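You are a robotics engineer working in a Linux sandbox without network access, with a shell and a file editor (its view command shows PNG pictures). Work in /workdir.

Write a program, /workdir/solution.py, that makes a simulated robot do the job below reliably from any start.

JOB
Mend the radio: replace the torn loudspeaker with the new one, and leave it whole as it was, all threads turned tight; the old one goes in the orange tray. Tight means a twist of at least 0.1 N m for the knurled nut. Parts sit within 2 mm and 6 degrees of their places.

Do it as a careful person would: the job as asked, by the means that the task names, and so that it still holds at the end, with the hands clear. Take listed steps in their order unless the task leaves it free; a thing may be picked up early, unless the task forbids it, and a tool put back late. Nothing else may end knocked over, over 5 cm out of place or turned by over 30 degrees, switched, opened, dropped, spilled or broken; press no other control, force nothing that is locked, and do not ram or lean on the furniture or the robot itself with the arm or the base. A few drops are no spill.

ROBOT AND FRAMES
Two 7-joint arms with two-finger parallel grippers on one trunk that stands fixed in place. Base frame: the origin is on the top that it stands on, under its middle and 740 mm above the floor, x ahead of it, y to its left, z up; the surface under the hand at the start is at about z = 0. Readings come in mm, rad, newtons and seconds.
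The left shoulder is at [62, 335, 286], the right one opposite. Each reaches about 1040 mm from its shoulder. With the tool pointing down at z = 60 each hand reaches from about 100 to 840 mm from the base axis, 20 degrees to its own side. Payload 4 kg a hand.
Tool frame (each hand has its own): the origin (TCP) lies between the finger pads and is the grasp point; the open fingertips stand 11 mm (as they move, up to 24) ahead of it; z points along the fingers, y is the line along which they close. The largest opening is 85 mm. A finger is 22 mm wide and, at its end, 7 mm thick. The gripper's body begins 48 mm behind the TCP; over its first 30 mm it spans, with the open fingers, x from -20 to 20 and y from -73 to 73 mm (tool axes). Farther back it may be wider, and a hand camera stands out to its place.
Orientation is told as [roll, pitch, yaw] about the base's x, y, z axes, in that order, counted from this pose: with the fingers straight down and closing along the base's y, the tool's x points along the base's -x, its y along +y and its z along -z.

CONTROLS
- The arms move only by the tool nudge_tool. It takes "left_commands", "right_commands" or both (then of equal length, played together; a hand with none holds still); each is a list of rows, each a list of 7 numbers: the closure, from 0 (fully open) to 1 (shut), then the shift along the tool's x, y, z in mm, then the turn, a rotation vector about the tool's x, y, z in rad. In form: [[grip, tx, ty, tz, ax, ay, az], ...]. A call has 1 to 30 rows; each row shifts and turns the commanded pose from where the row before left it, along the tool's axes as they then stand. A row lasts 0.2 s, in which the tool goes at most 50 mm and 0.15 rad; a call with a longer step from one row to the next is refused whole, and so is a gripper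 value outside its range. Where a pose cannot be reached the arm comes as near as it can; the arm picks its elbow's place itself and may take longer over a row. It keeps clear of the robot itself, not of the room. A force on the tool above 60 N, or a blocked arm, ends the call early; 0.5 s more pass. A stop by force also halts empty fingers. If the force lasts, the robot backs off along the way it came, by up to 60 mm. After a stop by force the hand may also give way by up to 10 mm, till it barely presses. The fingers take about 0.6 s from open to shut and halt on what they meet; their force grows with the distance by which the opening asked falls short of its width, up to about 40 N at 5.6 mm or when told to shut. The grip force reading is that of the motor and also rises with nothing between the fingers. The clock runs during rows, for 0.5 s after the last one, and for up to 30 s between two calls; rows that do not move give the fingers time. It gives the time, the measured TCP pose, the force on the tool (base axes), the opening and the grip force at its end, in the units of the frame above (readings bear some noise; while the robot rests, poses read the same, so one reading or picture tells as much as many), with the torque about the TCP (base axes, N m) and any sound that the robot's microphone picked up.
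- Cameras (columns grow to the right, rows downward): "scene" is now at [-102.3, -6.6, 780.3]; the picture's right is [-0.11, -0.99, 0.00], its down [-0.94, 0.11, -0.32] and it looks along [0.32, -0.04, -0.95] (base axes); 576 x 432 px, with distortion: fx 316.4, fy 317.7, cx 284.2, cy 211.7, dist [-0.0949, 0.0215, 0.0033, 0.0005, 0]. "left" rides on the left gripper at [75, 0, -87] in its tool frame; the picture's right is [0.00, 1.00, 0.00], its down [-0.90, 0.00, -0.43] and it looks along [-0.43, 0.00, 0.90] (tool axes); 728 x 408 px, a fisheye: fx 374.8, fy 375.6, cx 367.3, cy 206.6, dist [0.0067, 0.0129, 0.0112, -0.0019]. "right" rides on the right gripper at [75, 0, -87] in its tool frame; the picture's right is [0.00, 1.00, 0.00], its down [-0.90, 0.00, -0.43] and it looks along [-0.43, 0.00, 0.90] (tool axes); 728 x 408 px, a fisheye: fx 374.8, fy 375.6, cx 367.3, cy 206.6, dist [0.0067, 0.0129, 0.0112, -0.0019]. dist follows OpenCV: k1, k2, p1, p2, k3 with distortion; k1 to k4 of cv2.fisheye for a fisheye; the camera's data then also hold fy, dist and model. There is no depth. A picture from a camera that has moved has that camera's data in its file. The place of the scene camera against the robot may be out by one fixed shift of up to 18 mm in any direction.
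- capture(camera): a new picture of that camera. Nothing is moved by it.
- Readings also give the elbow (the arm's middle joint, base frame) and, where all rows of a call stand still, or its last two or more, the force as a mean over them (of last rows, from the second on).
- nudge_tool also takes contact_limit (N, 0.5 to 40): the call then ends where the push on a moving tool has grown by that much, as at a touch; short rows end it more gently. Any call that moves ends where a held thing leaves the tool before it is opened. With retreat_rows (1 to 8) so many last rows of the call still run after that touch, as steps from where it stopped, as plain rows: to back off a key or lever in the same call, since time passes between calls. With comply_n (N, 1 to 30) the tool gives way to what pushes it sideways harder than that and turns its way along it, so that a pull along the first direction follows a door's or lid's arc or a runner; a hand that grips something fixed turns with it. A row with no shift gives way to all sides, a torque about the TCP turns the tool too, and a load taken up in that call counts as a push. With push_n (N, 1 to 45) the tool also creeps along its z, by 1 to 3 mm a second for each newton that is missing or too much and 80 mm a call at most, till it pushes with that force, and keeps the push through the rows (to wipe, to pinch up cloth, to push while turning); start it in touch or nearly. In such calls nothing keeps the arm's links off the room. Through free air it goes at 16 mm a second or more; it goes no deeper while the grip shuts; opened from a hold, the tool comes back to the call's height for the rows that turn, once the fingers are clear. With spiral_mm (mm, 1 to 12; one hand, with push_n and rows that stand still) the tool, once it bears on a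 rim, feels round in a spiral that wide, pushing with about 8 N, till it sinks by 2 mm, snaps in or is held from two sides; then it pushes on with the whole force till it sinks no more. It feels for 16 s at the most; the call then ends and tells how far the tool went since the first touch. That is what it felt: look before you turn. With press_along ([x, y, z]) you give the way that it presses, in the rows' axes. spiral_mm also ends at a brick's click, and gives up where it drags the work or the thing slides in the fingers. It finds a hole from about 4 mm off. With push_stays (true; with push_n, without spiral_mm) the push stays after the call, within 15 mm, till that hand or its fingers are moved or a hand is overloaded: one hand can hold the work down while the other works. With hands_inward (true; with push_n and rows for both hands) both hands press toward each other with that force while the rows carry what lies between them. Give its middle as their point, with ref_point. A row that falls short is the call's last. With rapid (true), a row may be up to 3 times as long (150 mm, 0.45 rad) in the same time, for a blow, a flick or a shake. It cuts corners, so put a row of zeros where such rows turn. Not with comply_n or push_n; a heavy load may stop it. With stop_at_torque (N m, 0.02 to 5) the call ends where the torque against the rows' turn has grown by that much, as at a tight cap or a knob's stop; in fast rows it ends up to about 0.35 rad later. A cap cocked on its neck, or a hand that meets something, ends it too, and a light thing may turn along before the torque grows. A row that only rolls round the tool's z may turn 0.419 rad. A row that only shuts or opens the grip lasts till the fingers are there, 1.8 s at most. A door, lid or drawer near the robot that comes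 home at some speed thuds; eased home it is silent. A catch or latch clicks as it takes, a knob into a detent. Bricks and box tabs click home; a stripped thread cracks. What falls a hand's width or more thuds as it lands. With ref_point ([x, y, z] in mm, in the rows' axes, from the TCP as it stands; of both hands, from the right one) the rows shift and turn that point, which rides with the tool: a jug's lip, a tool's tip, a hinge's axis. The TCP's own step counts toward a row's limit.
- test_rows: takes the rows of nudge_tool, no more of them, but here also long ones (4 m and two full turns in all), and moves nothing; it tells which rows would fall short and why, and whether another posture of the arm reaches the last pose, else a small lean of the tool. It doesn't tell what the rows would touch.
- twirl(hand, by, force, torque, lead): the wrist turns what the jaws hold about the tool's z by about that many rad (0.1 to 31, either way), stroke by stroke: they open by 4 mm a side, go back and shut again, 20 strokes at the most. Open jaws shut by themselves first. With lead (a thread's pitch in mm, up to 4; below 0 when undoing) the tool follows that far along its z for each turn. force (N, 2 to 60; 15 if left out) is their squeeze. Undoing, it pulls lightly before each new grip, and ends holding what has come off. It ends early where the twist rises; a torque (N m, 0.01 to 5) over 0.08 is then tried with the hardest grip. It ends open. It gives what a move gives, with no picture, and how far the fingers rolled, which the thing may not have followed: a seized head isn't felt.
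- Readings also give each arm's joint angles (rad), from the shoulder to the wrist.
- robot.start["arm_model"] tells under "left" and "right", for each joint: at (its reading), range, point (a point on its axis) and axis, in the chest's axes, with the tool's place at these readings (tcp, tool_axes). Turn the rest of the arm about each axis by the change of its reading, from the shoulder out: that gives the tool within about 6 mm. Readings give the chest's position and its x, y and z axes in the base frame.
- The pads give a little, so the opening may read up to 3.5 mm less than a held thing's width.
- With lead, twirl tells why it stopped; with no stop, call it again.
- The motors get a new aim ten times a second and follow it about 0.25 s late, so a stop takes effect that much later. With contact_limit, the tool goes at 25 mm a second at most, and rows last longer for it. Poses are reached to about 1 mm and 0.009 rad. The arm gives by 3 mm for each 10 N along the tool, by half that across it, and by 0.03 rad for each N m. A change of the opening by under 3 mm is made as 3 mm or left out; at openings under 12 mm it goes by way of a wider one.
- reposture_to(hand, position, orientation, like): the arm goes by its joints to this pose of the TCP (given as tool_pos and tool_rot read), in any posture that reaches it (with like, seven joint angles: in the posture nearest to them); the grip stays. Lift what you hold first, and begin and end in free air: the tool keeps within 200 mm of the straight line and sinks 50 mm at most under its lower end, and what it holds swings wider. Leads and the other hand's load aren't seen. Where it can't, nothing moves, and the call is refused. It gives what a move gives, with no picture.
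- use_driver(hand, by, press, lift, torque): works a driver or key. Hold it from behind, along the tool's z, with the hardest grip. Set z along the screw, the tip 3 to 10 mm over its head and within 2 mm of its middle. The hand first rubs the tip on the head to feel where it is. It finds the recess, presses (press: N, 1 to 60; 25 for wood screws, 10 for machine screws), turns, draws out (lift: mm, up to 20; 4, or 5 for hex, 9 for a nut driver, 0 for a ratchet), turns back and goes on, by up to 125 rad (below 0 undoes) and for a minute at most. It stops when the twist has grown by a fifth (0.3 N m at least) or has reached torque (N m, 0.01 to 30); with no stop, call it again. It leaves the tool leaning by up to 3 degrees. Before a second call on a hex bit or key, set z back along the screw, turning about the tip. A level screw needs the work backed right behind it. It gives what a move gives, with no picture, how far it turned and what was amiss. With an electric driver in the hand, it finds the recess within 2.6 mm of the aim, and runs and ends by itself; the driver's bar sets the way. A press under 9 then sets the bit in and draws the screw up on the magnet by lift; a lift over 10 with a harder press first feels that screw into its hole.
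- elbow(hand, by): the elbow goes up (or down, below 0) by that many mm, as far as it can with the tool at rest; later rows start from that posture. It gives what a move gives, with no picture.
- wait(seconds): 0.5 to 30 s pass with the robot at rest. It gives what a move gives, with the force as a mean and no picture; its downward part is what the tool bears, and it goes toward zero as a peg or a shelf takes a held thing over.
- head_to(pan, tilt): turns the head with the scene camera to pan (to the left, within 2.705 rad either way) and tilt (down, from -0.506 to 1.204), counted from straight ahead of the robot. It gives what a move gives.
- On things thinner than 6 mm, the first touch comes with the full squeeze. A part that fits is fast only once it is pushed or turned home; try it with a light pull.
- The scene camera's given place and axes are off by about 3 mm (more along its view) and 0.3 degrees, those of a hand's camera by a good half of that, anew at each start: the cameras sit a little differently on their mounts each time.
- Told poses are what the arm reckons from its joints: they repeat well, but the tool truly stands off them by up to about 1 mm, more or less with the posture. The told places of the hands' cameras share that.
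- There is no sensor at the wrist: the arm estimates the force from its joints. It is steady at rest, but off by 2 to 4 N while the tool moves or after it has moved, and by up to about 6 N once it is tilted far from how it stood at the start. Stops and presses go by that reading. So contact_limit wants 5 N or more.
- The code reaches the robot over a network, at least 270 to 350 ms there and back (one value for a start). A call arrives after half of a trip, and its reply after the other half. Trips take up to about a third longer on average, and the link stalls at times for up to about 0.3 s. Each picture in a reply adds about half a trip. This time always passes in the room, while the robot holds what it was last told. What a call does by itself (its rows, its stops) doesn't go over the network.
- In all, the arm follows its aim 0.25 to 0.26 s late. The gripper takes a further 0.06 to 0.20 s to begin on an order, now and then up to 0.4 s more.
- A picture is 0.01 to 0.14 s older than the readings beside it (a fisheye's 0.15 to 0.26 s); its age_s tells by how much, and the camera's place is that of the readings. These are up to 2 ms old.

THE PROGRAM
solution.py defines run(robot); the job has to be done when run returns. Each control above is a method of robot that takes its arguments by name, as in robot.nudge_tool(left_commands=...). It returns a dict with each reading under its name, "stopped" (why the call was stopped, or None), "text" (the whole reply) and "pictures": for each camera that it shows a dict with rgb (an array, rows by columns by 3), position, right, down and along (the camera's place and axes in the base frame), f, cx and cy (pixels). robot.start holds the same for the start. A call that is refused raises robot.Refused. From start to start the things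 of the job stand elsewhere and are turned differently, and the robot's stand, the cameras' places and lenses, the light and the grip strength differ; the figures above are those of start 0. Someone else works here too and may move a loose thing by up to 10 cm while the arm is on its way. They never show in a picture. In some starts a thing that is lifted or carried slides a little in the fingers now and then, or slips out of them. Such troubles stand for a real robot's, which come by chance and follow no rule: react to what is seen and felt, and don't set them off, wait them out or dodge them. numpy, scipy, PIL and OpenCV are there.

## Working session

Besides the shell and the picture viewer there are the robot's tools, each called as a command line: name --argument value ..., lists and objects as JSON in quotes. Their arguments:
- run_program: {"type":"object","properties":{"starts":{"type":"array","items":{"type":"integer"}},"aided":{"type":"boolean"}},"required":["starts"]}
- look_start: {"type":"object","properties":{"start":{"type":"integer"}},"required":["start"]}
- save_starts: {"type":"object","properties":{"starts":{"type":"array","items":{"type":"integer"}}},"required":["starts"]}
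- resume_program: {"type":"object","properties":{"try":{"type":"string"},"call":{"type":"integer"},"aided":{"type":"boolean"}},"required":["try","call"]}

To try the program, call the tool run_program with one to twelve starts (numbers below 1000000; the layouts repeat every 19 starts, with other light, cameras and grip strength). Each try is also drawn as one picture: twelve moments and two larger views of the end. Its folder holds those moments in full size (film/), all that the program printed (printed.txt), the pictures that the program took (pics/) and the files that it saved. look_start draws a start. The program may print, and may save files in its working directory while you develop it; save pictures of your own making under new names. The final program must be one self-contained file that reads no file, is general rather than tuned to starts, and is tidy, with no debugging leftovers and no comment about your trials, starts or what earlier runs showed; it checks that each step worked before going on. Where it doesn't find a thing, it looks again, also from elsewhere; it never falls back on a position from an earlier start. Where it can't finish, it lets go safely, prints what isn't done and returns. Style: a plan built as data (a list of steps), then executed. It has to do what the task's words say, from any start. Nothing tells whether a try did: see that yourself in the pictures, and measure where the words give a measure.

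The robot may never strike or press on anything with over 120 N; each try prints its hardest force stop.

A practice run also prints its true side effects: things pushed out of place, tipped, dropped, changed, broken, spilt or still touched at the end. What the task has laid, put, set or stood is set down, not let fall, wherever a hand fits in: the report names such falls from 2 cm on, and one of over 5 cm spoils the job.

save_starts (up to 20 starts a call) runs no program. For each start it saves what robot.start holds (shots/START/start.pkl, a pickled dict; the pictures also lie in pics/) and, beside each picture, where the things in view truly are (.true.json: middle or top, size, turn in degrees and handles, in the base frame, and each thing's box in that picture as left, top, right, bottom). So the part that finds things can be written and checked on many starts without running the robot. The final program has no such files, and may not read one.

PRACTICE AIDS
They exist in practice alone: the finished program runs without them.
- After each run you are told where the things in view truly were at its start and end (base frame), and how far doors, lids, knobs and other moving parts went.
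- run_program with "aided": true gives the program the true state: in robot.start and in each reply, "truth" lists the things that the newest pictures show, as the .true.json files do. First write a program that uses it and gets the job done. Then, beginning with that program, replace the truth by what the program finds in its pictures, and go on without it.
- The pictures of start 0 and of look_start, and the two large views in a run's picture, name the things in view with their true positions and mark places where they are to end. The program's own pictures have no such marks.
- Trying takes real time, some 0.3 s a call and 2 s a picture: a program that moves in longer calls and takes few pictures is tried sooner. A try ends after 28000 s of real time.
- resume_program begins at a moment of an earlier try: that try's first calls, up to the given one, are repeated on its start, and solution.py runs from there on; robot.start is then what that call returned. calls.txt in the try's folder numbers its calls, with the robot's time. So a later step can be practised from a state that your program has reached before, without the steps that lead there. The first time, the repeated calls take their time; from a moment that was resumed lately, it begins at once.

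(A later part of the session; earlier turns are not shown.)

```bash
cd /workdir && cat src/f_plan.py
```

```text
# ---------------------------------------------------------------- finding ways

REST_JOINTS = np.array([0.0, -0.03, 0.0, 1.53, 0.0, 1.65, 0.55])
REST_OPENING, LOOK_OPENING = 30.0, 70.0
JOINT_ROOM = np.array([0.25, 0.2, 0.25, 0.05, 0.25, 0.15, 0.25])
SPARE = 3.0          # mm that a choice keeps in hand for what a closer look may change
HAND_MARGIN, LINK_MARGIN = 6.0, 10.0
PRESS_RISE = 38.0
SWING_HEIGHTS = (240.0, 170.0, 320.0, 400.0)
YAW_STEP = math.pi / 12


@dataclass(frozen=True, eq=False)
class Stance:
    """How an arm stands."""
    arm: Arm
    pose: np.ndarray
    joints: np.ndarray
    body: np.ndarray     # spheres of the hand and of what it holds, in the tool's frame

    def spheres(self, link_margin=0.0):
        links = link_spheres(self.arm.forward(self.joints)[0][None])[0]
        return np.vstack([carried(self.body, self.pose[None])[0], links + (0, 0, 0, link_margin)])


class Space:
    """What an arm has to keep clear of. Slack is the gap to each kind of obstacle less its margin."""

    def __init__(self, world, other, without=(), spare=0.0):
        self.solids, self.leaflet = world.solids(without), world.places.get(LEAFLET)
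        self.other, self.spare = other.spheres(LINK_MARGIN), spare
        self.far_wall = max([470.0] + [place[0] + 200 for place in world.places.values()])

    def slack(self, spheres):
        x, y, _, radius = np.moveaxis(spheres, -1, 0)
        walls = np.min([self.far_wall - x, x + 190, 425 - np.abs(y)], 0) - radius
        leaflet = np.full(len(x), np.inf) if self.leaflet is None else gap_to_leaflet(spheres, self.leaflet)
        return np.c_[gap_to_spheres(spheres, MAST) - 14, gap_to_spheres(spheres, self.other) - HAND_MARGIN,
                     leaflet - 12, walls.min(1)] - self.spare

    def arm_slack(self, frames):
        return self.slack(link_spheres(frames)) - (0, LINK_MARGIN, 0, 0)

    def hand_slack(self, body, poses):
        spheres = carried(body, np.asarray(poses))
        low = gap_to_boxes(spheres, self.solids) - 3, gap_to_boxes(spheres, STAND) - 5
        return np.c_[self.slack(spheres), np.transpose(low) - self.spare]

    def lets_swing(self, start, goal):
        """Whether the arm can go by its joints from one stance to the other."""
        points, _, tcps, axes = zip(*map(start.arm.forward, np.linspace(start.joints, goal.joints, 20)))
        slack = np.c_[self.hand_slack(start.body, list(map(pose_from, tcps, axes))), self.arm_slack(np.array(points))]
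        return bool(np.all(slack >= np.minimum(slack[[0, -1]].min(0) - 8, (30, 30, 30, -5, 30, 30, 20, 20, 30, -5))))


def along(start, corners, step, turn):
    """Poses along the straight legs from the start through the corners, leg by leg."""
    return [between(a, b, step, turn) for a, b in zip([start, *corners], corners)]


def detours(start, goal):
    """Lists of corners that lead from the start to the goal, the quickest first."""
    def over(pose, rise):
        return [backed(pose, min(rise, 60)) + (0, 0, max(rise - 60, 0), 0, 0, 0)] if 0 < rise < 440 - pose[2] else []

    def effort(corners):
        legs = np.abs(np.diff([start, *corners], axis=0))
        return np.sum(np.maximum(np.linalg.norm(legs[:, :3], axis=1), 200 * legs[:, 3:].sum(1)) + 40)

    rises, random = (0, 25, 55, 100, 170, 260), np.random.default_rng(0)
    ways = [over(start, a) + over(goal, b) + [goal] for a in rises for b in rises]
    for _ in range(240):
        middle = (start + goal) / 2
        middle[:2] += random.normal(0, 70, 2)
        middle[2] = np.clip(min(start[2], goal[2]) + random.uniform(-90, 260), min(start[2], goal[2]), 430)
        turn = [np.r_[middle[:3], end[3:]] for end in (start, goal)]
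        ways.append(over(start, random.choice(rises[:4])) + [[middle], turn, turn[:1], turn[1:]][random.integers(4)]
                    + over(goal, random.choice(rises[:4])) + [goal])
    return sorted({np.array(way).tobytes(): way for way in ways}.values(), key=effort)


def route(stance, goal, space, then=(), room=JOINT_ROOM):
    """Corners of a free way to the goal from which the arm can go on as told, and its stance there."""
    arm, start = stance.arm, stance.pose
    ends = space.hand_slack(stance.body, [start, goal])
    if ends[1].min() < -SPARE - 1:
        return None
    hand_need = np.minimum(ends.min(0), (1, 1, 3, 0, 5, 3)) - 1
    arm_need = np.minimum(space.arm_slack(arm.forward(stance.joints)[0][None])[0], 0) - 1
    room = np.minimum(room, arm.room(stance.joints) - 0.02)
    known, tries = {}, 0

    def clear(a, b):
        key = a.tobytes() + b.tobytes()
        if key not in known:
            known[key] = all(np.all(space.hand_slack(stance.body, between(a, b, step, step / 120)) >= hand_need)
                             for step in (50, 10))
        return known[key]

    for corners in detours(start, goal):
        if all(clear(a, b) for a, b in zip([start, *corners], corners)):
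            legs = along(start, [*corners, *then], 40, 0.2)
            followed = arm.follow(stance.joints, np.vstack(legs), room)
            if followed and np.all(space.arm_slack(followed[1]) >= arm_need):
                arrival = sum(len(leg) for leg in legs[:len(corners)]) - 1
                return corners, replace(stance, pose=goal, joints=followed[0][arrival])
            tries += 1
            if tries > 25:
                break
    return None


def way_to_swing(stance, rest, space):
    """Corners of a way up to where the arm can go on by its joints to its rest."""
    inward = rest.pose - (30, 40 * SIDE[stance.arm.hand], 0, 0, 0, 0) - stance.pose
    for turned, z, share in itertools.product((0.0, 0.5, 1.0), SWING_HEIGHTS, (0.0, 0.25, 0.6, 1.0)):
        x, y, _, yaw = (stance.pose + inward * (share, share, 0, turned, 0, 0))[:4]
        way = route(stance, pose_of((x, y), max(stance.pose[2] + 5, z), yaw), space, (), 0.6 * JOINT_ROOM)
        if way and space.lets_swing(way[1], rest):
            return way[0]
    return None


@dataclass(frozen=True, eq=False)
class Site:
    """How a hand comes down on a thing's place."""
    hand: str
    hold: Hold
    low: np.ndarray
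    high: np.ndarray     # where the empty hand comes and goes
    lifted: np.ndarray   # where the loaded hand comes and goes
    cost: float


@dataclass(frozen=True, eq=False)
class Station:
    """How one hand works at a shaft, between two yaws, while the other holds the radio down."""
    hand: str
    yaws: tuple
    press: np.ndarray


def hover_rise(world, place):
    return KNOB_TOP + 7 - place[2] if world.bearer(place) is RADIO else 40.0


def first(option):
    return option[0]


def tightness(slack):
    return 1.5 * max(0.0, 12.0 - slack)


class Planner:
    """Chooses hands, grips and places, with the idle arm at its rest."""

    def __init__(self, arms):
        self.arms, self.rests, self.postures = arms, {}, {}
        for hand, arm in arms.items():
            pose = pose_of((360, 320 * SIDE[hand]), 420, 2.62 * SIDE[hand])
            joints = arm.follow(REST_JOINTS, [pose] * 3, 0.0)[0][-1]
            self.rests[hand] = Stance(arm, pose, joints, hand_spheres(REST_OPENING))

    def space(self, world, hand, without=(), spare=SPARE):
        return Space(world, self.rests[OTHER[hand]], without, spare)

    def posture(self, hand, pose, body, space):
        """The stance in which the arm would come to the pose from its rest, if it can stand so."""
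        arm, rest, key = self.arms[hand], self.rests[hand], (hand, *np.round(pose / (3, 3, 3, 0.03, 0.03, 0.03)))
        if key not in self.postures:
            way = np.vstack(along(rest.pose, [at_height(pose, max(pose[2], 260)), pose], 80, 0.4))
            self.postures[key] = arm.follow(rest.joints, way, -np.inf)
        if self.postures[key]:
            joints, frames = self.postures[key]
            if np.all(arm.room(joints[-1]) > 1.3 * JOINT_ROOM) and space.arm_slack(frames[-1:]).min() > 0:
                return Stance(arm, pose, joints[-1], body)
        return None

    def sites(self, world, hand, hold, place, yaws, room=0.0, spare=SPARE):
        """The ways to hold the thing at the place with one of these yaws and that much room round it."""
        bearer = world.bearer(place)
        if not len(yaws) or (hold.tilt and bearer is RADIO):
            return []
        space = self.space(world, hand, (hold.thing, bearer), spare)
        body, rise = hold.body(), hover_rise(world, place)
        lows = np.array([hold.pose(place, yaw) for yaw in yaws])
        lift = 4.0 if hold.thing is RADIO else rise
        slacks = np.min([space.hand_slack(body if up <= lift else hold.empty(), backed(lows, up)).min(1)
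                         for up in {0, lift, rise / 2, rise}], 0)
        if room:
            load = carried(hold.spheres(), lows)
            gaps = [gap_to_boxes(load, space.solids + STAND), gap_to_leaflet(load, space.leaflet),
                    (load[..., 0] - load[..., 3]).min(1) - world.span[0],
                    world.span[1] - (load[..., 0] + load[..., 3]).max(1)]
            slacks[np.min(gaps, 0) < room] = -1
        sites = []
        for low, slack in zip(lows, slacks):
            stance = slack >= 0 and self.posture(hand, low, body, space)
            if stance:
                strain = 40 * np.maximum(0, 3 * JOINT_ROOM - stance.arm.room(stance.joints)).sum()
                sites.append(Site(hand, hold, low, backed(low, rise), backed(low, lift), tightness(slack) + strain))
        return sites

    def yaws(self, world, hand, thing, place, turn=None):
        """The yaws with which the thing can be held at the place, given its turn in the hand."""
        if turn is not None and thing.keyed:
            return self.arms[hand].yaws(place, place[3] + turn, 2 * math.pi)
        across = thing.period or (world.bearer(place) is RADIO and not thing.end)
        return self.arms[hand].yaws(place, place[3], math.pi if across else YAW_STEP)

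    def spots(self, world, hand, hold, near):
        """Sites for setting the held thing aside on the table, spot by spot, the best first."""
        grid = np.array([(x, y, 8.0, hold.thing.width / 2) for x in np.arange(*world.span, 15.0)
                         for y in np.arange(-300.0, 301, 15)])[:, None]
        gaps = np.minimum(gap_to_boxes(grid, world.solids([hold.thing]) + STAND),
                          gap_to_leaflet(grid, world.places[LEAFLET]))
        x, y = grid[:, 0, 0], grid[:, 0, 1]
        shoulder = self.arms[hand].shoulder
        behind = in_frame_of(world.places[LEAFLET], grid[:, 0])[:, 1]
        drawbacks = [5 * (36 - gaps), 190 - np.hypot(x, y), np.abs(y) - 220, 2 * (behind + 30)]
        costs = np.hypot(x - near[0], y - near[1]) / 2 + np.maximum(0, drawbacks).sum(0)
        usable = (gaps > 18) & (np.hypot(x - shoulder[0], y - shoulder[1]) > 235)
        for i in sorted(np.flatnonzero(usable), key=lambda i: costs[i]):
            place = np.array([x[i], y[i], 0.0, 0.0])
            yaws = self.arms[hand].yaws(place, 0.0, YAW_STEP * (1 if hold.thing.period else 2))
            sites = [site for site in self.sites(world, hand, hold, place, yaws, 18.0) if site.cost < tightness(3)]
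            if sites:
                yield sites

    def drops(self, world, hand, hold, place, spare=SPARE):
        yaws = self.yaws(world, hand, hold.thing, place, hold.turn)
        return self.sites(world, hand, hold, place, yaws, spare=spare)

    def picks(self, world, hand, hold):
        place = world.place(hold.thing)
        sites = self.sites(world, hand, hold, place, self.yaws(world, hand, hold.thing, place))
        return [replace(site, hold=replace(hold, turn=site.low[3] - place[3])) for site in sites]

    def delivery(self, world, stance, sites, spare=SPARE):
        """The best of the sites to which the loaded hand can go from the stance."""
        space, room = self.space(world, stance.arm.hand, spare=spare), JOINT_ROOM * (1 if spare else 0.6)
        sites = sorted(sites, key=lambda site: site.cost + 3 * abs(site.low[3] - stance.pose[3]))
        return next((site for site in sites[:6] if route(stance, site.lifted, space, [site.low], room)), None)

    def carry(self, world, holds, targets, hands=HANDS):
        """Sites for taking a thing and for leaving it; targets(hand, hold) gives the choice of the latter."""
        for hold in holds:
            options = []
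            for hand in hands:
                drops, own = None, []
                for pick in self.picks(world, hand, hold):
                    if drops is None or hold.thing.keyed:
                        drops = targets(hand, pick.hold)
                    if drops:
                        ways = [drop.cost + 3 * abs(drop.low[3] - pick.low[3])
                                + math.dist(drop.low[:2], pick.low[:2]) / 20 for drop in drops]
                        own.append((pick.cost + min(ways), pick, drops))
                options += sorted(own, key=first)[:5]
            for _, pick, drops in sorted(options, key=first):
                empty = replace(self.rests[pick.hand], body=hold.empty())
                way = route(empty, pick.high, self.space(world, pick.hand), [pick.low])
                if way:
                    joints = way[1].arm.follow(way[1].joints, [pick.lifted] * 2, -np.inf)[0][-1]
                    loaded = Stance(way[1].arm, pick.lifted, joints, hold.body())
                    drop = self.delivery(world.lifting(hold.thing), loaded, drops)
                    if drop:
                        return pick, drop
        return None

    def carry_to(self, world, holds, place, hands=HANDS):
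        lifted = world.lifting(holds[0].thing)
        return self.carry(world, holds, lambda hand, hold: self.drops(lifted, hand, hold, place), hands)

    def carry_aside(self, world, holds):
        thing = holds[0].thing
        near = world.places[thing] if thing in world.places else world.seat(thing)
        return self.carry(world, holds, lambda hand, hold: next(self.spots(world, hand, hold, near), []))

    def relay(self, world, holds, place):
        """A carry to a spot on the table from which another grip takes the thing on to the place."""
        def spots(hand, hold):
            return next((sites for sites in itertools.islice(self.spots(world, hand, hold, place), 10)
                         if self.carry_to(world.setting(hold.thing, hold.place(sites[0].low)), holds, place)), [])
        return self.carry(world, holds, spots)

    def lookouts(self, world, hand, xy, z, spare=SPARE):
        """Poses over that point that the open hand can take, by rising yaw."""
        space, body = self.space(world, hand, spare=spare), hand_spheres(LOOK_OPENING)
        poses = [pose_of(xy, z, yaw) for yaw in self.arms[hand].yaws(xy, 0.0, 2 * YAW_STEP)]
        slacks = space.hand_slack(body, poses).min(1)
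        return [pose for pose, slack in zip(poses, slacks) if slack >= 0 and self.posture(hand, pose, body, space)]

    def viewpoints(self, world, xy):
        """Hands and poses for looking at that point from a safe height, each unlike those before it."""
        options = []
        for hand, dx, dy in itertools.product(HANDS, (-60, 0, 60), (-60, 0, 60)):
            for pose in self.lookouts(world, hand, xy + (dx, dy), 165.0, 15.0):
                aim, eye = pose[:2] + 35 * heading(pose[3]), [*(pose[:2] - 75 * heading(pose[3])), pose[2] + 87]
                blocked = gap_to_boxes(rod(eye, (*xy, 20), 25)[None], STAND)[0] < 0
                turn = abs(pose[3] - self.rests[hand].pose[3])
                options.append((math.dist(aim, xy) + 100 * blocked + 5 * turn, hand, pose))
        chosen = []
        for _, hand, pose in sorted(options, key=first):
            if all(abs(wrap(pose[3] - other[3])) > 1.2 or math.dist(pose[:2], other[:2]) > 100 for _, other in chosen):
                chosen.append((hand, pose))
        return chosen[:5]

    def presses(self, world, hand, end):
        """Poses in which the shut fingers can hold the radio down beyond its middle, with their costs."""
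        radio, body = world.places[RADIO], hand_spheres(0.0)
        away = radio[3] + (math.pi if end > 0 else 0)
        poses, costs = [], []
        for out, aside in ((34, 0), (42, 0), (34, 13), (34, -13), (44, 13), (44, -13)):
            tip = [*(radio[:2] + out * heading(away) + aside * heading(away + math.pi / 2)), PANEL_TOP]
            for lean, swing, yaw in itertools.product((0.1, 0.22, 0.34, 0.46, 0.58), (-0.7, 0.0, 0.7),
                                                      self.arms[hand].yaws(tip, away, 2 * YAW_STEP)):
                poses.append(pose_of(tip, PANEL_TOP, yaw, lean * heading(away + swing)))
                costs.append(25 * lean + abs(aside) / 4 + 3 * abs(swing))
        poses = np.array(poses)
        poses[:, :3] -= axes_of(poses)[:, :, 2] * tip_depth(0.0)
        spheres = carried(body, poses)
        poses[:, 2] += PANEL_TOP - (spheres[..., 2] - spheres[..., 3]).min(1)
        space = self.space(world, hand, [RADIO])
        space.solids += solids_of(RADIO, radio)[1:]
        slacks = space.hand_slack(body, poses).min(1)
        return poses[slacks >= 0], [cost + tightness(slack) / 2 for cost, slack in zip(costs, slacks) if slack >= 0]

    def stations(self, world, end):
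        """Stations for that shaft, the best first."""
        hold, seat, options = Hold.meant(NUTS[end]), world.seat(NUTS[end]), []
        for hand in (hand for hand in HANDS if SIDE[hand] * (seat[1] - world.places[RADIO][1]) > -15):
            sites = self.sites(world, hand, hold, seat, self.arms[hand].yaws(seat, seat[3], YAW_STEP))
            presses, costs = self.presses(world, OTHER[hand], end) if len(sites) > 6 else ((), ())
            if not len(presses):
                continue
            holders = carried(hand_spheres(0.0), presses)
            gaps = np.array([gap_to_spheres(holders, carried(hold.body(), site.low[None])[0]) for site in sites])
            for steps in (12, 9, 6):
                for i in range(len(sites) - steps):
                    window = sites[i:i + steps + 1]
                    if window[-1].low[3] - window[0].low[3] < (steps + 0.5) * YAW_STEP:
                        own = max(site.cost for site in window) / 2 + (12 - steps)
                        slacks = gaps[i:i + steps + 1].min(0) - HAND_MARGIN - SPARE
                        options += [(own + costs[k] + tightness(slacks[k]) / 2, window, presses[k])
                                    for k in np.flatnonzero(slacks >= 0)]
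        routed = 0
        for _, window, press in sorted(options, key=first):
            hand = window[0].hand
            holder = self.posture(OTHER[hand], press, hand_spheres(0.0), self.space(world, OTHER[hand], [RADIO]))
            if not holder:
                continue
            beside = Space(world, holder, [RADIO], SPARE)
            if all(self.posture(hand, site.low, hold.body(), beside) for site in window[::3]):
                station = Station(hand, (window[0].low[3], window[-1].low[3]), press)
                if self.can_man(world, station, window[0], window[-1].low):
                    yield station
                routed += 1
                if routed > 12:
                    return

    def can_man(self, world, station, site, last):
        """Whether both hands can come to the station from their rests."""
        worker = replace(self.rests[station.hand], body=hand_spheres(36.0))
        way = route(worker, site.high, self.space(world, station.hand), [site.low, last])
        holder = replace(self.rests[OTHER[station.hand]], body=hand_spheres(0.0))
        return bool(way and route(holder, backed(station.press, PRESS_RISE), Space(world, way[1], spare=SPARE),
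                                  [station.press]))

    def layout(self, world):
        """The world with spots booked for the large parts, if all can be done with the radio where it is."""
        if not any(self.drops(world, hand, Hold.meant(PANEL, turn=turn), world.seat(PANEL))
                   for hand in HANDS for turn in (0, math.pi)):
            return None
        stations = {}
        for end in SHAFTS:
            stations[end] = next(self.stations(world, end), None)
            if not stations[end]:
                return None
        for part in (part for part in (PANEL, RING) if part in world.fitted):
            carry = self.carry_aside(world, holds_for(part))
            if not carry:
                return None
            world = world.booking(part, carry[1].hold.place(carry[1].low))
        crowded = world
        for part in (part for part in (*KNOBS.values(), *NUTS.values()) if part in world.fitted):
            sites = next(self.spots(crowded, stations[part.end].hand, Hold.meant(part), world.seat(part)), None)
            if not sites:
                return None
            crowded = crowded.booking(part, sites[0].hold.place(sites[0].low))
        return world

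    def benches(self, world):
        """Free places for the radio, its own first and then those that lie best between the two arms."""
        home = world.places[RADIO]
        yield home
        places = np.array([(x, y, 0, home[3] + wrap(yaw - home[3], math.pi)) for x in np.arange(150.0, 300, 8)
                           for y in np.arange(-96.0, 97, 12) for yaw in math.pi / 2 + np.arange(-4, 5) * 0.2])
        hold = Hold.meant(RADIO)
        spheres = carried(hold.spheres(), np.array([hold.pose(place, place[3]) for place in places]))
        gaps = np.minimum(gap_to_boxes(spheres, world.solids([RADIO])),
                          np.min([gap_to_leaflet(spheres, world.places[LEAFLET]) - 12,
                                  world.span[1] + 8 - (spheres[..., 0] + spheres[..., 3]).max(1)], 0))
        costs = (np.hypot(places[:, 0] - 215, places[:, 1]) + 60 * np.abs(wrap(places[:, 3] - math.pi / 2, math.pi))
                 + 3 * np.maximum(0, 22 - gaps))
        yield from places[[i for i in np.argsort(costs) if gaps[i] > 8][:150]]

    def bench(self, world):
        """Where to work on the radio."""
        return next((place for place in self.benches(world) if self.layout(world.setting(RADIO, place))
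                     and (place is world.places[RADIO] or self.carry_to(world, holds_for(RADIO), place))), None)
```

```bash
cd /workdir && cat src/g_rig.py; sed -n 1,300p src/h_job.py
```

```text
# ---------------------------------------------------------------- the robot

class Slipped(Trouble):
    """A thing has left the hand that held it."""

    def __init__(self, thing, place):
        super().__init__(f"the {thing.name} slipped out of the fingers")
        self.thing, self.place = thing, place


def closure(opening):
    return float(np.clip(1 - opening / 85.0, 0, 1))


class Rig:
    """The robot with its latest readings, what its hands hold, and how its cameras are off their places."""

    def __init__(self, robot):
        self.robot, self.reading = robot, robot.start
        chest = np.array(robot.start["chest position"], float)
        self.arms = {hand: Arm(hand, robot.start["arm_model"][hand], chest) for hand in HANDS}
        self.openings = {hand: self.width(hand) for hand in HANDS}
        self.holds = dict.fromkeys(HANDS)
        self.shifts = {camera: np.zeros(3) for camera in (*HANDS, "scene")}

    def width(self, hand):
        return self.reading[f"{hand}_grip_width"]

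    def lift_force(self, hand):
        return self.reading[f"{hand}_wrist_force"][2]

    def joints(self, hand):
        return np.array(self.reading[f"{hand}_joint angles"], float)

    def heard(self, sound):
        return any(line.startswith("heard") and sound in line for line in self.reading["text"].splitlines())

    def pose(self, hand):
        axes = Rotation.from_euler("xyz", self.reading[f"{hand}_tool_rot"]).as_matrix() @ DOWN
        pose = pose_from(self.reading[f"{hand}_tool_pos"], axes)
        about = self.arms[hand].middle_yaw(pose) - SIDE[hand] * self.joints(hand)[6]
        pose[3] = about + wrap(pose[3] - about)
        return pose

    def stance(self, hand):
        hold = self.holds[hand]
        body = (np.vstack([hand_spheres(self.width(hand)), hold.spheres()]) if hold
                else hand_spheres(self.openings[hand]))
        return Stance(self.arms[hand], self.pose(hand), self.joints(hand), body)

    def send(self, hand, rows, **options):
        """Play the rows; tells whether they were stopped."""
        for i in range(0, len(rows), 30):
            self.reading = self.robot.nudge_tool(**{f"{hand}_commands": rows[i:i + 30]}, **options)
            hold = self.holds[hand]
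            if hold and self.width(hand) < hold.thing.width - 5:
                self.holds[hand] = None
                raise Slipped(hold.thing, hold.place(self.pose(hand)))
            if self.reading["stopped"]:
                return True
        return False

    def play(self, hand, poses, **options):
        poses = np.vstack([self.pose(hand), poses])
        axes, grip = axes_of(poses), closure(self.openings[hand])
        shifts = np.einsum("nji,nj->ni", axes[:-1], np.diff(poses[:, :3], axis=0))
        turns = Rotation.from_matrix(axes[:-1].transpose(0, 2, 1) @ axes[1:]).as_rotvec()
        return self.send(hand, [[grip, *row] for row in np.c_[shifts, turns].tolist()], **options)

    def move(self, hand, corners, leeway=4.0):
        """Go along straight legs through free air, halting at each corner."""
        legs = along(self.pose(hand), corners, 25 if self.holds[hand] else 40, 0.14)
        stopped = self.play(hand, np.vstack([part for leg in legs for part in (leg, leg[-1:])][:-1]))
        miss = self.pose(hand) - corners[-1]
        if stopped or np.linalg.norm(miss[:3]) > leeway or np.linalg.norm(miss[3:]) > 0.06:
            raise Trouble(f"the {hand} hand did not get where it was sent")

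    def rise(self, hand, z):
        """Draw the hand back along its tool to that height."""
        pose = self.pose(hand)
        self.move(hand, [backed(pose, z - pose[2])], leeway=15.0)

    def descend(self, hand, goal, beyond=0.0, slow=4.0):
        """Line the tool up with the goal and go down along it to there and beyond, the last stretch slowly.

        Gives how far above the goal the hand touched, or None. A touch that comes early is tried again."""
        for _ in range(3):
            start = self.pose(hand)
            above, near = backed(goal, start[2] - goal[2]), backed(goal, min(slow, start[2] - goal[2]))
            poses = [*along(start, [above, near], 4.5, 0.05), between(near, backed(goal, -beyond), 2.0, 0.05)]
            if not self.play(hand, np.vstack(poses), contact_limit=6.0):
                return None
            if not goal[2] + 2.0 < self.pose(hand)[2] < start[2] - 0.7:
                break
        return self.pose(hand)[2] - goal[2]

    def draw_up(self, hand, z, slow):
        """Rise to that height, the first stretch slowly; tells whether nothing held the hand back."""
        start, force = self.pose(hand), self.lift_force(hand)
        near, top = backed(start, min(slow, z - start[2])), backed(start, z - start[2])
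        poses = np.vstack([between(start, near, 2.5, 0.05), between(near, top, 5.0, 0.05)])
        return not self.play(hand, poses, contact_limit=16.0) and self.lift_force(hand) > force - 9

    def push(self, hand, force, rows=4):
        self.send(hand, [[closure(self.openings[hand]), 0, 0, 0, 0, 0, 0]] * rows, push_n=force)

    def jaws(self, hand, opening):
        self.openings[hand] = opening
        self.send(hand, [[closure(opening), 0, 0, 0, 0, 0, 0]])

    def let_go(self, hand):
        self.holds[hand] = None
        self.jaws(hand, self.width(hand) + GAPE)

    def reposture(self, hand, stance):
        self.reading = self.robot.reposture_to(hand=hand, position=stance.pose[:3].tolist(), like=stance.joints.tolist(),
                                               orientation=[0.0, 0.0, float(wrap(stance.pose[3]))])

    def lift_elbow(self, hand):
        """Bring back up an elbow that has swung out to a side; tells whether it had."""
        swung = abs(self.joints(hand)[2]) > 0.5
        if swung:
            self.reading = self.robot.elbow(hand=hand, by=150)
        return swung

    def turn_head(self, pan):
        self.reading = self.robot.head_to(pan=pan, tilt=1.204)

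    def view(self, camera):
        """A new picture, blind where the robot is in it."""
        shift = self.shifts[camera] if camera == "scene" else axes_of(self.pose(camera)) @ self.shifts[camera]
        view = View(self.robot.capture(camera=camera)["pictures"][camera], shift)
        arms = [replace(self.stance(hand), body=hand_spheres(self.width(hand))).spheres() for hand in HANDS]
        held = [corners(solids_of(hold.thing, hold.place(self.pose(hand)))[0])
                for hand, hold in self.holds.items() if hold and hand != camera]
        return view.hiding(np.vstack([*arms, MAST[:-1]]), [corners(solid) for solid in STAND] + held)


# ---------------------------------------------------------------- moving and looking

FAINT = 0.36         # the least score of a sighting that bears out what is expected
NEARLY = 7.0         # mm by which a thing may be off without the hand's way being planned anew
TABLE_MIDDLE = np.array([130.0, 0.0, 0.0, 0.0])


class Worker:
    """Moves the hands among the things, and keeps track of where these are."""

    def __init__(self, robot):
        self.rig = Rig(robot)
        self.planner = Planner(self.rig.arms)
        self.world = World({}, frozenset([PANEL, RING, OLD_SPEAKER, *KNOBS.values(), *NUTS.values()]))
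        self.lost = set()   # the things that are not where they were thought to be

    def try_travel(self, hand, goal, then=()):
        """Go to the goal if there is a free way, with the elbow lifted if need be; tells whether there was."""
        space = Space(self.world, self.rig.stance(OTHER[hand]))
        way = route(self.rig.stance(hand), goal, space, then, 0.6 * JOINT_ROOM)
        if not way and self.rig.lift_elbow(hand):
            way = route(self.rig.stance(hand), goal, space, then, 0.6 * JOINT_ROOM)
        if way:
            self.rig.move(hand, way[0])
        return bool(way)

    def travel(self, hand, goal, opening=None, then=()):
        if opening is not None:
            self.rig.openings[hand] = opening
        if not self.try_travel(hand, goal, then):
            raise Trouble(f"the {hand} hand finds no free way")

    def retire(self, hand):
        """Bring the hand up into free air, and from there by the joints to its rest."""
        rig, rest = self.rig, self.planner.rests[hand]
        if np.abs(rig.pose(hand) - rest.pose).max() < 3 and np.abs(rig.joints(hand) - rest.joints).max() < 0.4:
            return
        rig.openings[hand] = REST_OPENING
        space = Space(self.world, rig.stance(OTHER[hand]))
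        way = way_to_swing(rig.stance(hand), rest, space)
        if not way and rig.lift_elbow(hand):
            way = way_to_swing(rig.stance(hand), rest, space)
        if not way:
            raise Trouble(f"the {hand} hand finds no way to its rest")
        rig.move(hand, way)
        rig.reposture(hand, rest)

    def alone(self, hand, goal, opening, then=()):
        """Bring the empty hand to the goal with the other hand out of the way."""
        self.retire(OTHER[hand])
        self.rig.openings[hand] = opening
        if not self.try_travel(hand, goal, then):
            self.retire(hand)
            self.travel(hand, goal, opening, then)

    def sight(self, view, thing, place):
        """Where the picture shows the thing, if it does; a faint match counts only right at the expected place."""
        hulls = self.world.hulls((thing, self.world.bearer(place)))
        hulls += [corners(solids_of(hold.thing, hold.place(self.rig.pose(hand)))[0])
                  for hand, hold in self.rig.holds.items() if hold]
        view, faint = view.hiding(hulls=hulls), None
        for reach, twist, in_view in ((9.0, 0.1, 0.2), (30.0, 0.3, 0.35), (120.0, math.pi, 0.5)):
            sighting = view.best_match(thing, self.world.outline(thing), place, reach, twist)
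            expected = apart(thing, place, sighting.place) < 4.5 and sighting.seen > 0.2
            if sighting.score > thing.sure and (sighting.seen > in_view or expected):
                return sighting.place
            if sighting.score > FAINT and expected:
                faint = sighting.place
        return faint

    def see(self, view, thing):
        """Correct the thing's place from the picture; tells by how much, or None if it doesn't show."""
        before = self.world.place(thing)
        place = self.sight(view, thing, before)
        if place is None:
            self.lost.add(thing)
            return None
        self.lost.discard(thing)
        self.world = self.world.setting(thing, place)
        return apart(thing, before, place)

    def look(self, hand, thing, view=None):
        """See the thing, or the radio that it sits in, from where the hand is, else from higher up and turned."""
        thing = RADIO if thing in self.world.fitted else thing
        start = self.rig.pose(hand)
        change = self.see(view or self.rig.view(hand), thing)
        for rise, turn in ((45, 0), (90, 1.3), (90, -1.3)):
            if change is None and self.try_travel(hand, start + (0, 0, rise, turn, 0, 0)):
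                change = self.see(self.rig.view(hand), thing)
        if change is None:
            raise Trouble(f"the {thing.name} is not to be seen where it was")
        if change < NEARLY and self.rig.pose(hand)[2] > start[2] + 10:
            self.travel(hand, start)
        return change

    def search(self, thing):
        """Look for the thing round its last known place from one side after another, and then all over the table."""
        last = self.world.place(thing)
        table = [np.array([x, y]) for x in np.linspace(*self.world.span, 5)[1::2] for y in (-255, -85, 85, 255)]
        for xy, count in [(last[:2], 4), *((xy, 1) for xy in sorted(table, key=lambda xy: math.dist(xy, last[:2])))]:
            self.world = self.world.setting(thing, (*xy, *last[2:]))
            for hand, pose in self.planner.viewpoints(self.world, xy)[:count]:
                try:
                    self.alone(hand, pose, LOOK_OPENING)
                except Trouble:
                    continue
                if self.see(self.rig.view(hand), thing) is not None:
                    return apart(thing, last, self.world.place(thing))
        self.world = self.world.setting(thing, last)
        raise Trouble(f"the {thing.name} is nowhere to be seen")

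    def table_span(self, view, leaflet):
        """From which x to which the table reaches: from its open edge to the leaflet."""
        grid = np.stack(np.meshgrid(np.arange(-200, 600, 5.0), np.arange(-250, 250, 5.0), [0.0], indexing="ij"), -1)[:, :, 0]
        clear = view.sample(view.clear, grid, cv2.INTER_NEAREST) > 0
        table = clear & (view.sample(view.tinted(-0.12, 0.06).rgb, grid)[..., 0] > 150)
        xs = grid[table.sum(1) > np.maximum(0.3 * clear.sum(1), 8), 0, 0]
        if not len(xs):
            raise Trouble("the table is not to be seen")
        return (xs.min() + 6, leaflet[0] + 40) if leaflet[0] > 0 else (leaflet[0] - 40, xs.max() - 6)

    def survey(self, things):
        """Find these things with the scene camera, turning the head for those that don't show."""
        for hand in HANDS:
            self.retire(hand)
        wanted = list(things)
        for pan in (0.0, 0.5, -0.5):
            self.rig.turn_head(pan)
            view = self.rig.view("scene")
            if LEAFLET not in self.world.places:
                leaflet = max((view.best_match(LEAFLET, LEAFLET.outline, np.array([x, 0, 0, yaw]), 220, 0.52)
                               for x, yaw in ((330, -math.pi / 2), (-150, math.pi / 2))),
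                              key=lambda sighting: sighting.score * sighting.seen)
                if leaflet.score < 0.2:
                    continue
                self.world = replace(self.world.setting(LEAFLET, leaflet.place), span=self.table_span(view, leaflet.place))
            for thing in list(wanted):
                others = view.hiding(hulls=self.world.hulls(wanted))
                sighting = others.best_match(thing, self.world.outline(thing), TABLE_MIDDLE, 340, math.pi)
                if sighting.score > (0.35 if thing.tint else 0.5) and sighting.seen > 0.4:
                    self.world = self.world.setting(thing, sighting.place)
                    wanted.remove(thing)
            if not wanted:
                return
        raise Trouble(f"the {wanted[0].name} is nowhere to be seen")

    # ------------------------------------------------------------ handling

    def grasp(self, hand, hold, yaw, place):
        """Go down round the thing at that place and shut the fingers on it."""
        rig, thing = self.rig, hold.thing
        low = hold.pose(place, yaw)
        flush = place[2] + thing.bite < 0
        if (rig.descend(hand, low, 3.0 * flush) or 0) > (4.5 if flush else 2.0):
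            raise Trouble(f"the fingers met something on their way round the {thing.name}")
        if flush:
            rig.openings[hand] = 0.0
            rig.push(hand, 4.0)
        rig.jaws(hand, 0.0)
        if abs(rig.width(hand) - thing.width) > 1.5:
            raise Trouble(f"the fingers missed the {thing.name}")
        offset = in_frame_of(rig.pose(hand), place) * (1, 0, 1)
        return replace(hold, offset=offset, turn=hold.turn if thing.period else rig.pose(hand)[3] - place[3])

    def lift(self, hand, hold, z):
        """Raise the gripped thing, which has to come freely."""
        slow = hold.thing.entry - hold.place(self.rig.pose(hand))[2] if hold.thing in self.world.fitted else 0.0
        before, low = self.world, self.rig.pose(hand)
        self.rig.holds[hand], self.world = hold, self.world.lifting(hold.thing)
        if not self.rig.draw_up(hand, z, max(slow, 4.0)):
            self.rig.holds[hand], self.world = None, before
            self.rig.move(hand, [low])
            raise Trouble(f"the {hold.thing.name} does not come free")

    def fetch(self, thing, plan):
        """Take the thing as plan() says, which is asked again if the thing has moved; gives the site for leaving it."""
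        for _ in range(4):
            carry = plan()
            if not carry:
                raise Trouble(f"no hand can carry the {thing.name} from where it is")
            pick, drop = carry
            self.alone(pick.hand, pick.high, thing.width + GAPE, [pick.low])
            if self.look(pick.hand, thing) < NEARLY:
                place, yaw = self.world.place(thing), pick.low[3]
                yaw += wrap(place[3] + pick.hold.turn - yaw) if thing.period else 0
                self.lift(pick.hand, self.grasp(pick.hand, pick.hold, yaw, place), pick.lifted[2])
                return drop
        raise Trouble(f"the {thing.name} does not stay in one place")

    def fetch_for(self, thing, target, hands=HANDS):
        """Take the thing so that it can go to target(), by way of the table if need be; gives the hand."""
        holds = holds_for(thing)
        if not self.planner.carry_to(self.world, holds, target(), hands):
            drop = self.fetch(thing, lambda: self.planner.relay(self.world, holds, target()))
            self.stow(drop.hand, drop.low)
        return self.fetch(thing, lambda: self.planner.carry_to(self.world, holds, target(), hands)).hand

    def bring(self, hand, sites):
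        """Carry the held thing to the best of these sites."""
        site = self.planner.delivery(self.world, self.rig.stance(hand), sites, spare=0.0)
        if not site and self.rig.lift_elbow(hand):
            site = self.planner.delivery(self.world, self.rig.stance(hand), sites, spare=0.0)
        if site:
            self.travel(hand, site.lifted, then=[site.low])
        return site

    def bring_over(self, hand, place):
        hold = self.rig.holds[hand]
        site = self.bring(hand, self.planner.drops(self.world, hand, hold, place, spare=0.0))
        if not site:
            raise Trouble(f"the {hand} hand cannot bring the {hold.thing.name} to its place")
        return site

    def lower(self, hand, place):
        """Lower the held thing till it stands; tells how far above the place that is."""
        hold = self.rig.holds[hand]
        touch = self.rig.descend(hand, hold.pose(place, self.rig.pose(hand)[3]), 8.0)
        return math.inf if touch is None else touch

    def leave(self, hand, place):
        """Let go of the thing, which stands at the height of that place, and rise."""
        rig, hold = self.rig, self.rig.holds[hand]
        stood = hold.place(rig.pose(hand))
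        stood[2] = place[2]
        rig.let_go(hand)
        self.world = self.world.setting(hold.thing, stood)
        rig.rise(hand, rig.pose(hand)[2] + hover_rise(self.world, place))

    def set_down(self, hand, place):
        if self.lower(hand, place) > 12:
            raise Trouble(f"the {self.rig.holds[hand].thing.name} finds no footing")
        self.leave(hand, place)

    def stow(self, hand, near):
        """Set the held thing aside on the table. An early touch is believed once it recurs at another spot."""
        hold, tried, touch = self.rig.holds[hand], [], 0.0
        for sites in itertools.islice(self.planner.spots(self.world, hand, hold, near), 40):
            site = all(math.dist(sites[0].low[:2], xy) > 40 for xy in tried) and self.bring(hand, sites)
            if site:
                earlier, touch = touch, self.lower(hand, hold.place(site.low))
                if touch < 4 or abs(touch - earlier) < 2:
                    return self.leave(hand, hold.place(site.low))
                self.rig.rise(hand, max(site.lifted[2], self.rig.pose(hand)[2] + 4))
                tried.append(site.low[:2])
        raise Trouble(f"there is no room for the {hold.thing.name}")

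    def back_out(self, hand):
        """Lift the hand straight out from among the things."""
        rig = self.rig
        if not rig.holds[hand] and rig.openings[hand] == 0 and rig.width(hand) > 4:
            rig.let_go(hand)
        stance = rig.stance(hand)
        poses = np.array([backed(stance.pose, up) for up in np.arange(0, 200, 5.0)])
        spheres = carried(stance.body, poses)
        lowest = (spheres[..., 2] - spheres[..., 3]).min(1)
        free = (gap_to_boxes(spheres, self.world.solids()) > 6) & (lowest > 30)
        if not free[0] and not (rig.holds[hand] and rig.holds[hand].thing is RADIO):
            rig.rise(hand, poses[free.argmax() if free.any() else -1, 2])


# ---------------------------------------------------------------- the steps of the job

NUT_OPENING = 28.0
NUT_TURNS = (THREAD_TOP - PANEL_TOP) / THREAD_PITCH
LOOSE_THINGS = (TRAY, RADIO, NEW_SPEAKER)


def roll(grip, angle):
    """Rows that turn the tool about its own axis; a positive angle tightens."""
    count = math.ceil(abs(angle) / 0.41)
    return [[grip, 0, 0, 0, 0, 0, angle / count]] * count


class Mender(Worker):
    """Each step may be begun again after a mishap, and goes on from what is already done."""

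    def __init__(self, robot):
        super().__init__(robot)
        self.home = None    # where the radio stood, if it has been moved
        self.bench = None   # where it is worked on
        self.turns = dict.fromkeys(NUTS.values(), 0.0)   # by how many turns each nut has been undone

    def clear_arms(self):
        for hand in HANDS:
            if self.rig.pose(hand)[2] < 370:
                self.rig.rise(hand, 380.0)
        for hand in sorted(HANDS, key=lambda hand: -SIDE[hand] * self.rig.pose(hand)[1]):
            self.retire(hand)

    def find_things(self):
        """Survey the table, and correct the scene camera's place by a closer look at the radio."""
        self.survey(LOOSE_THINGS)
        rough = self.world.places[RADIO]
        if self.search(RADIO) > 30:
            raise Trouble("the radio has moved since the survey")
        radio = self.world.places[RADIO]
        shift = (radio - rough) * (1, 1, 0, 0)
        self.rig.shifts["scene"] += shift[:3]
```

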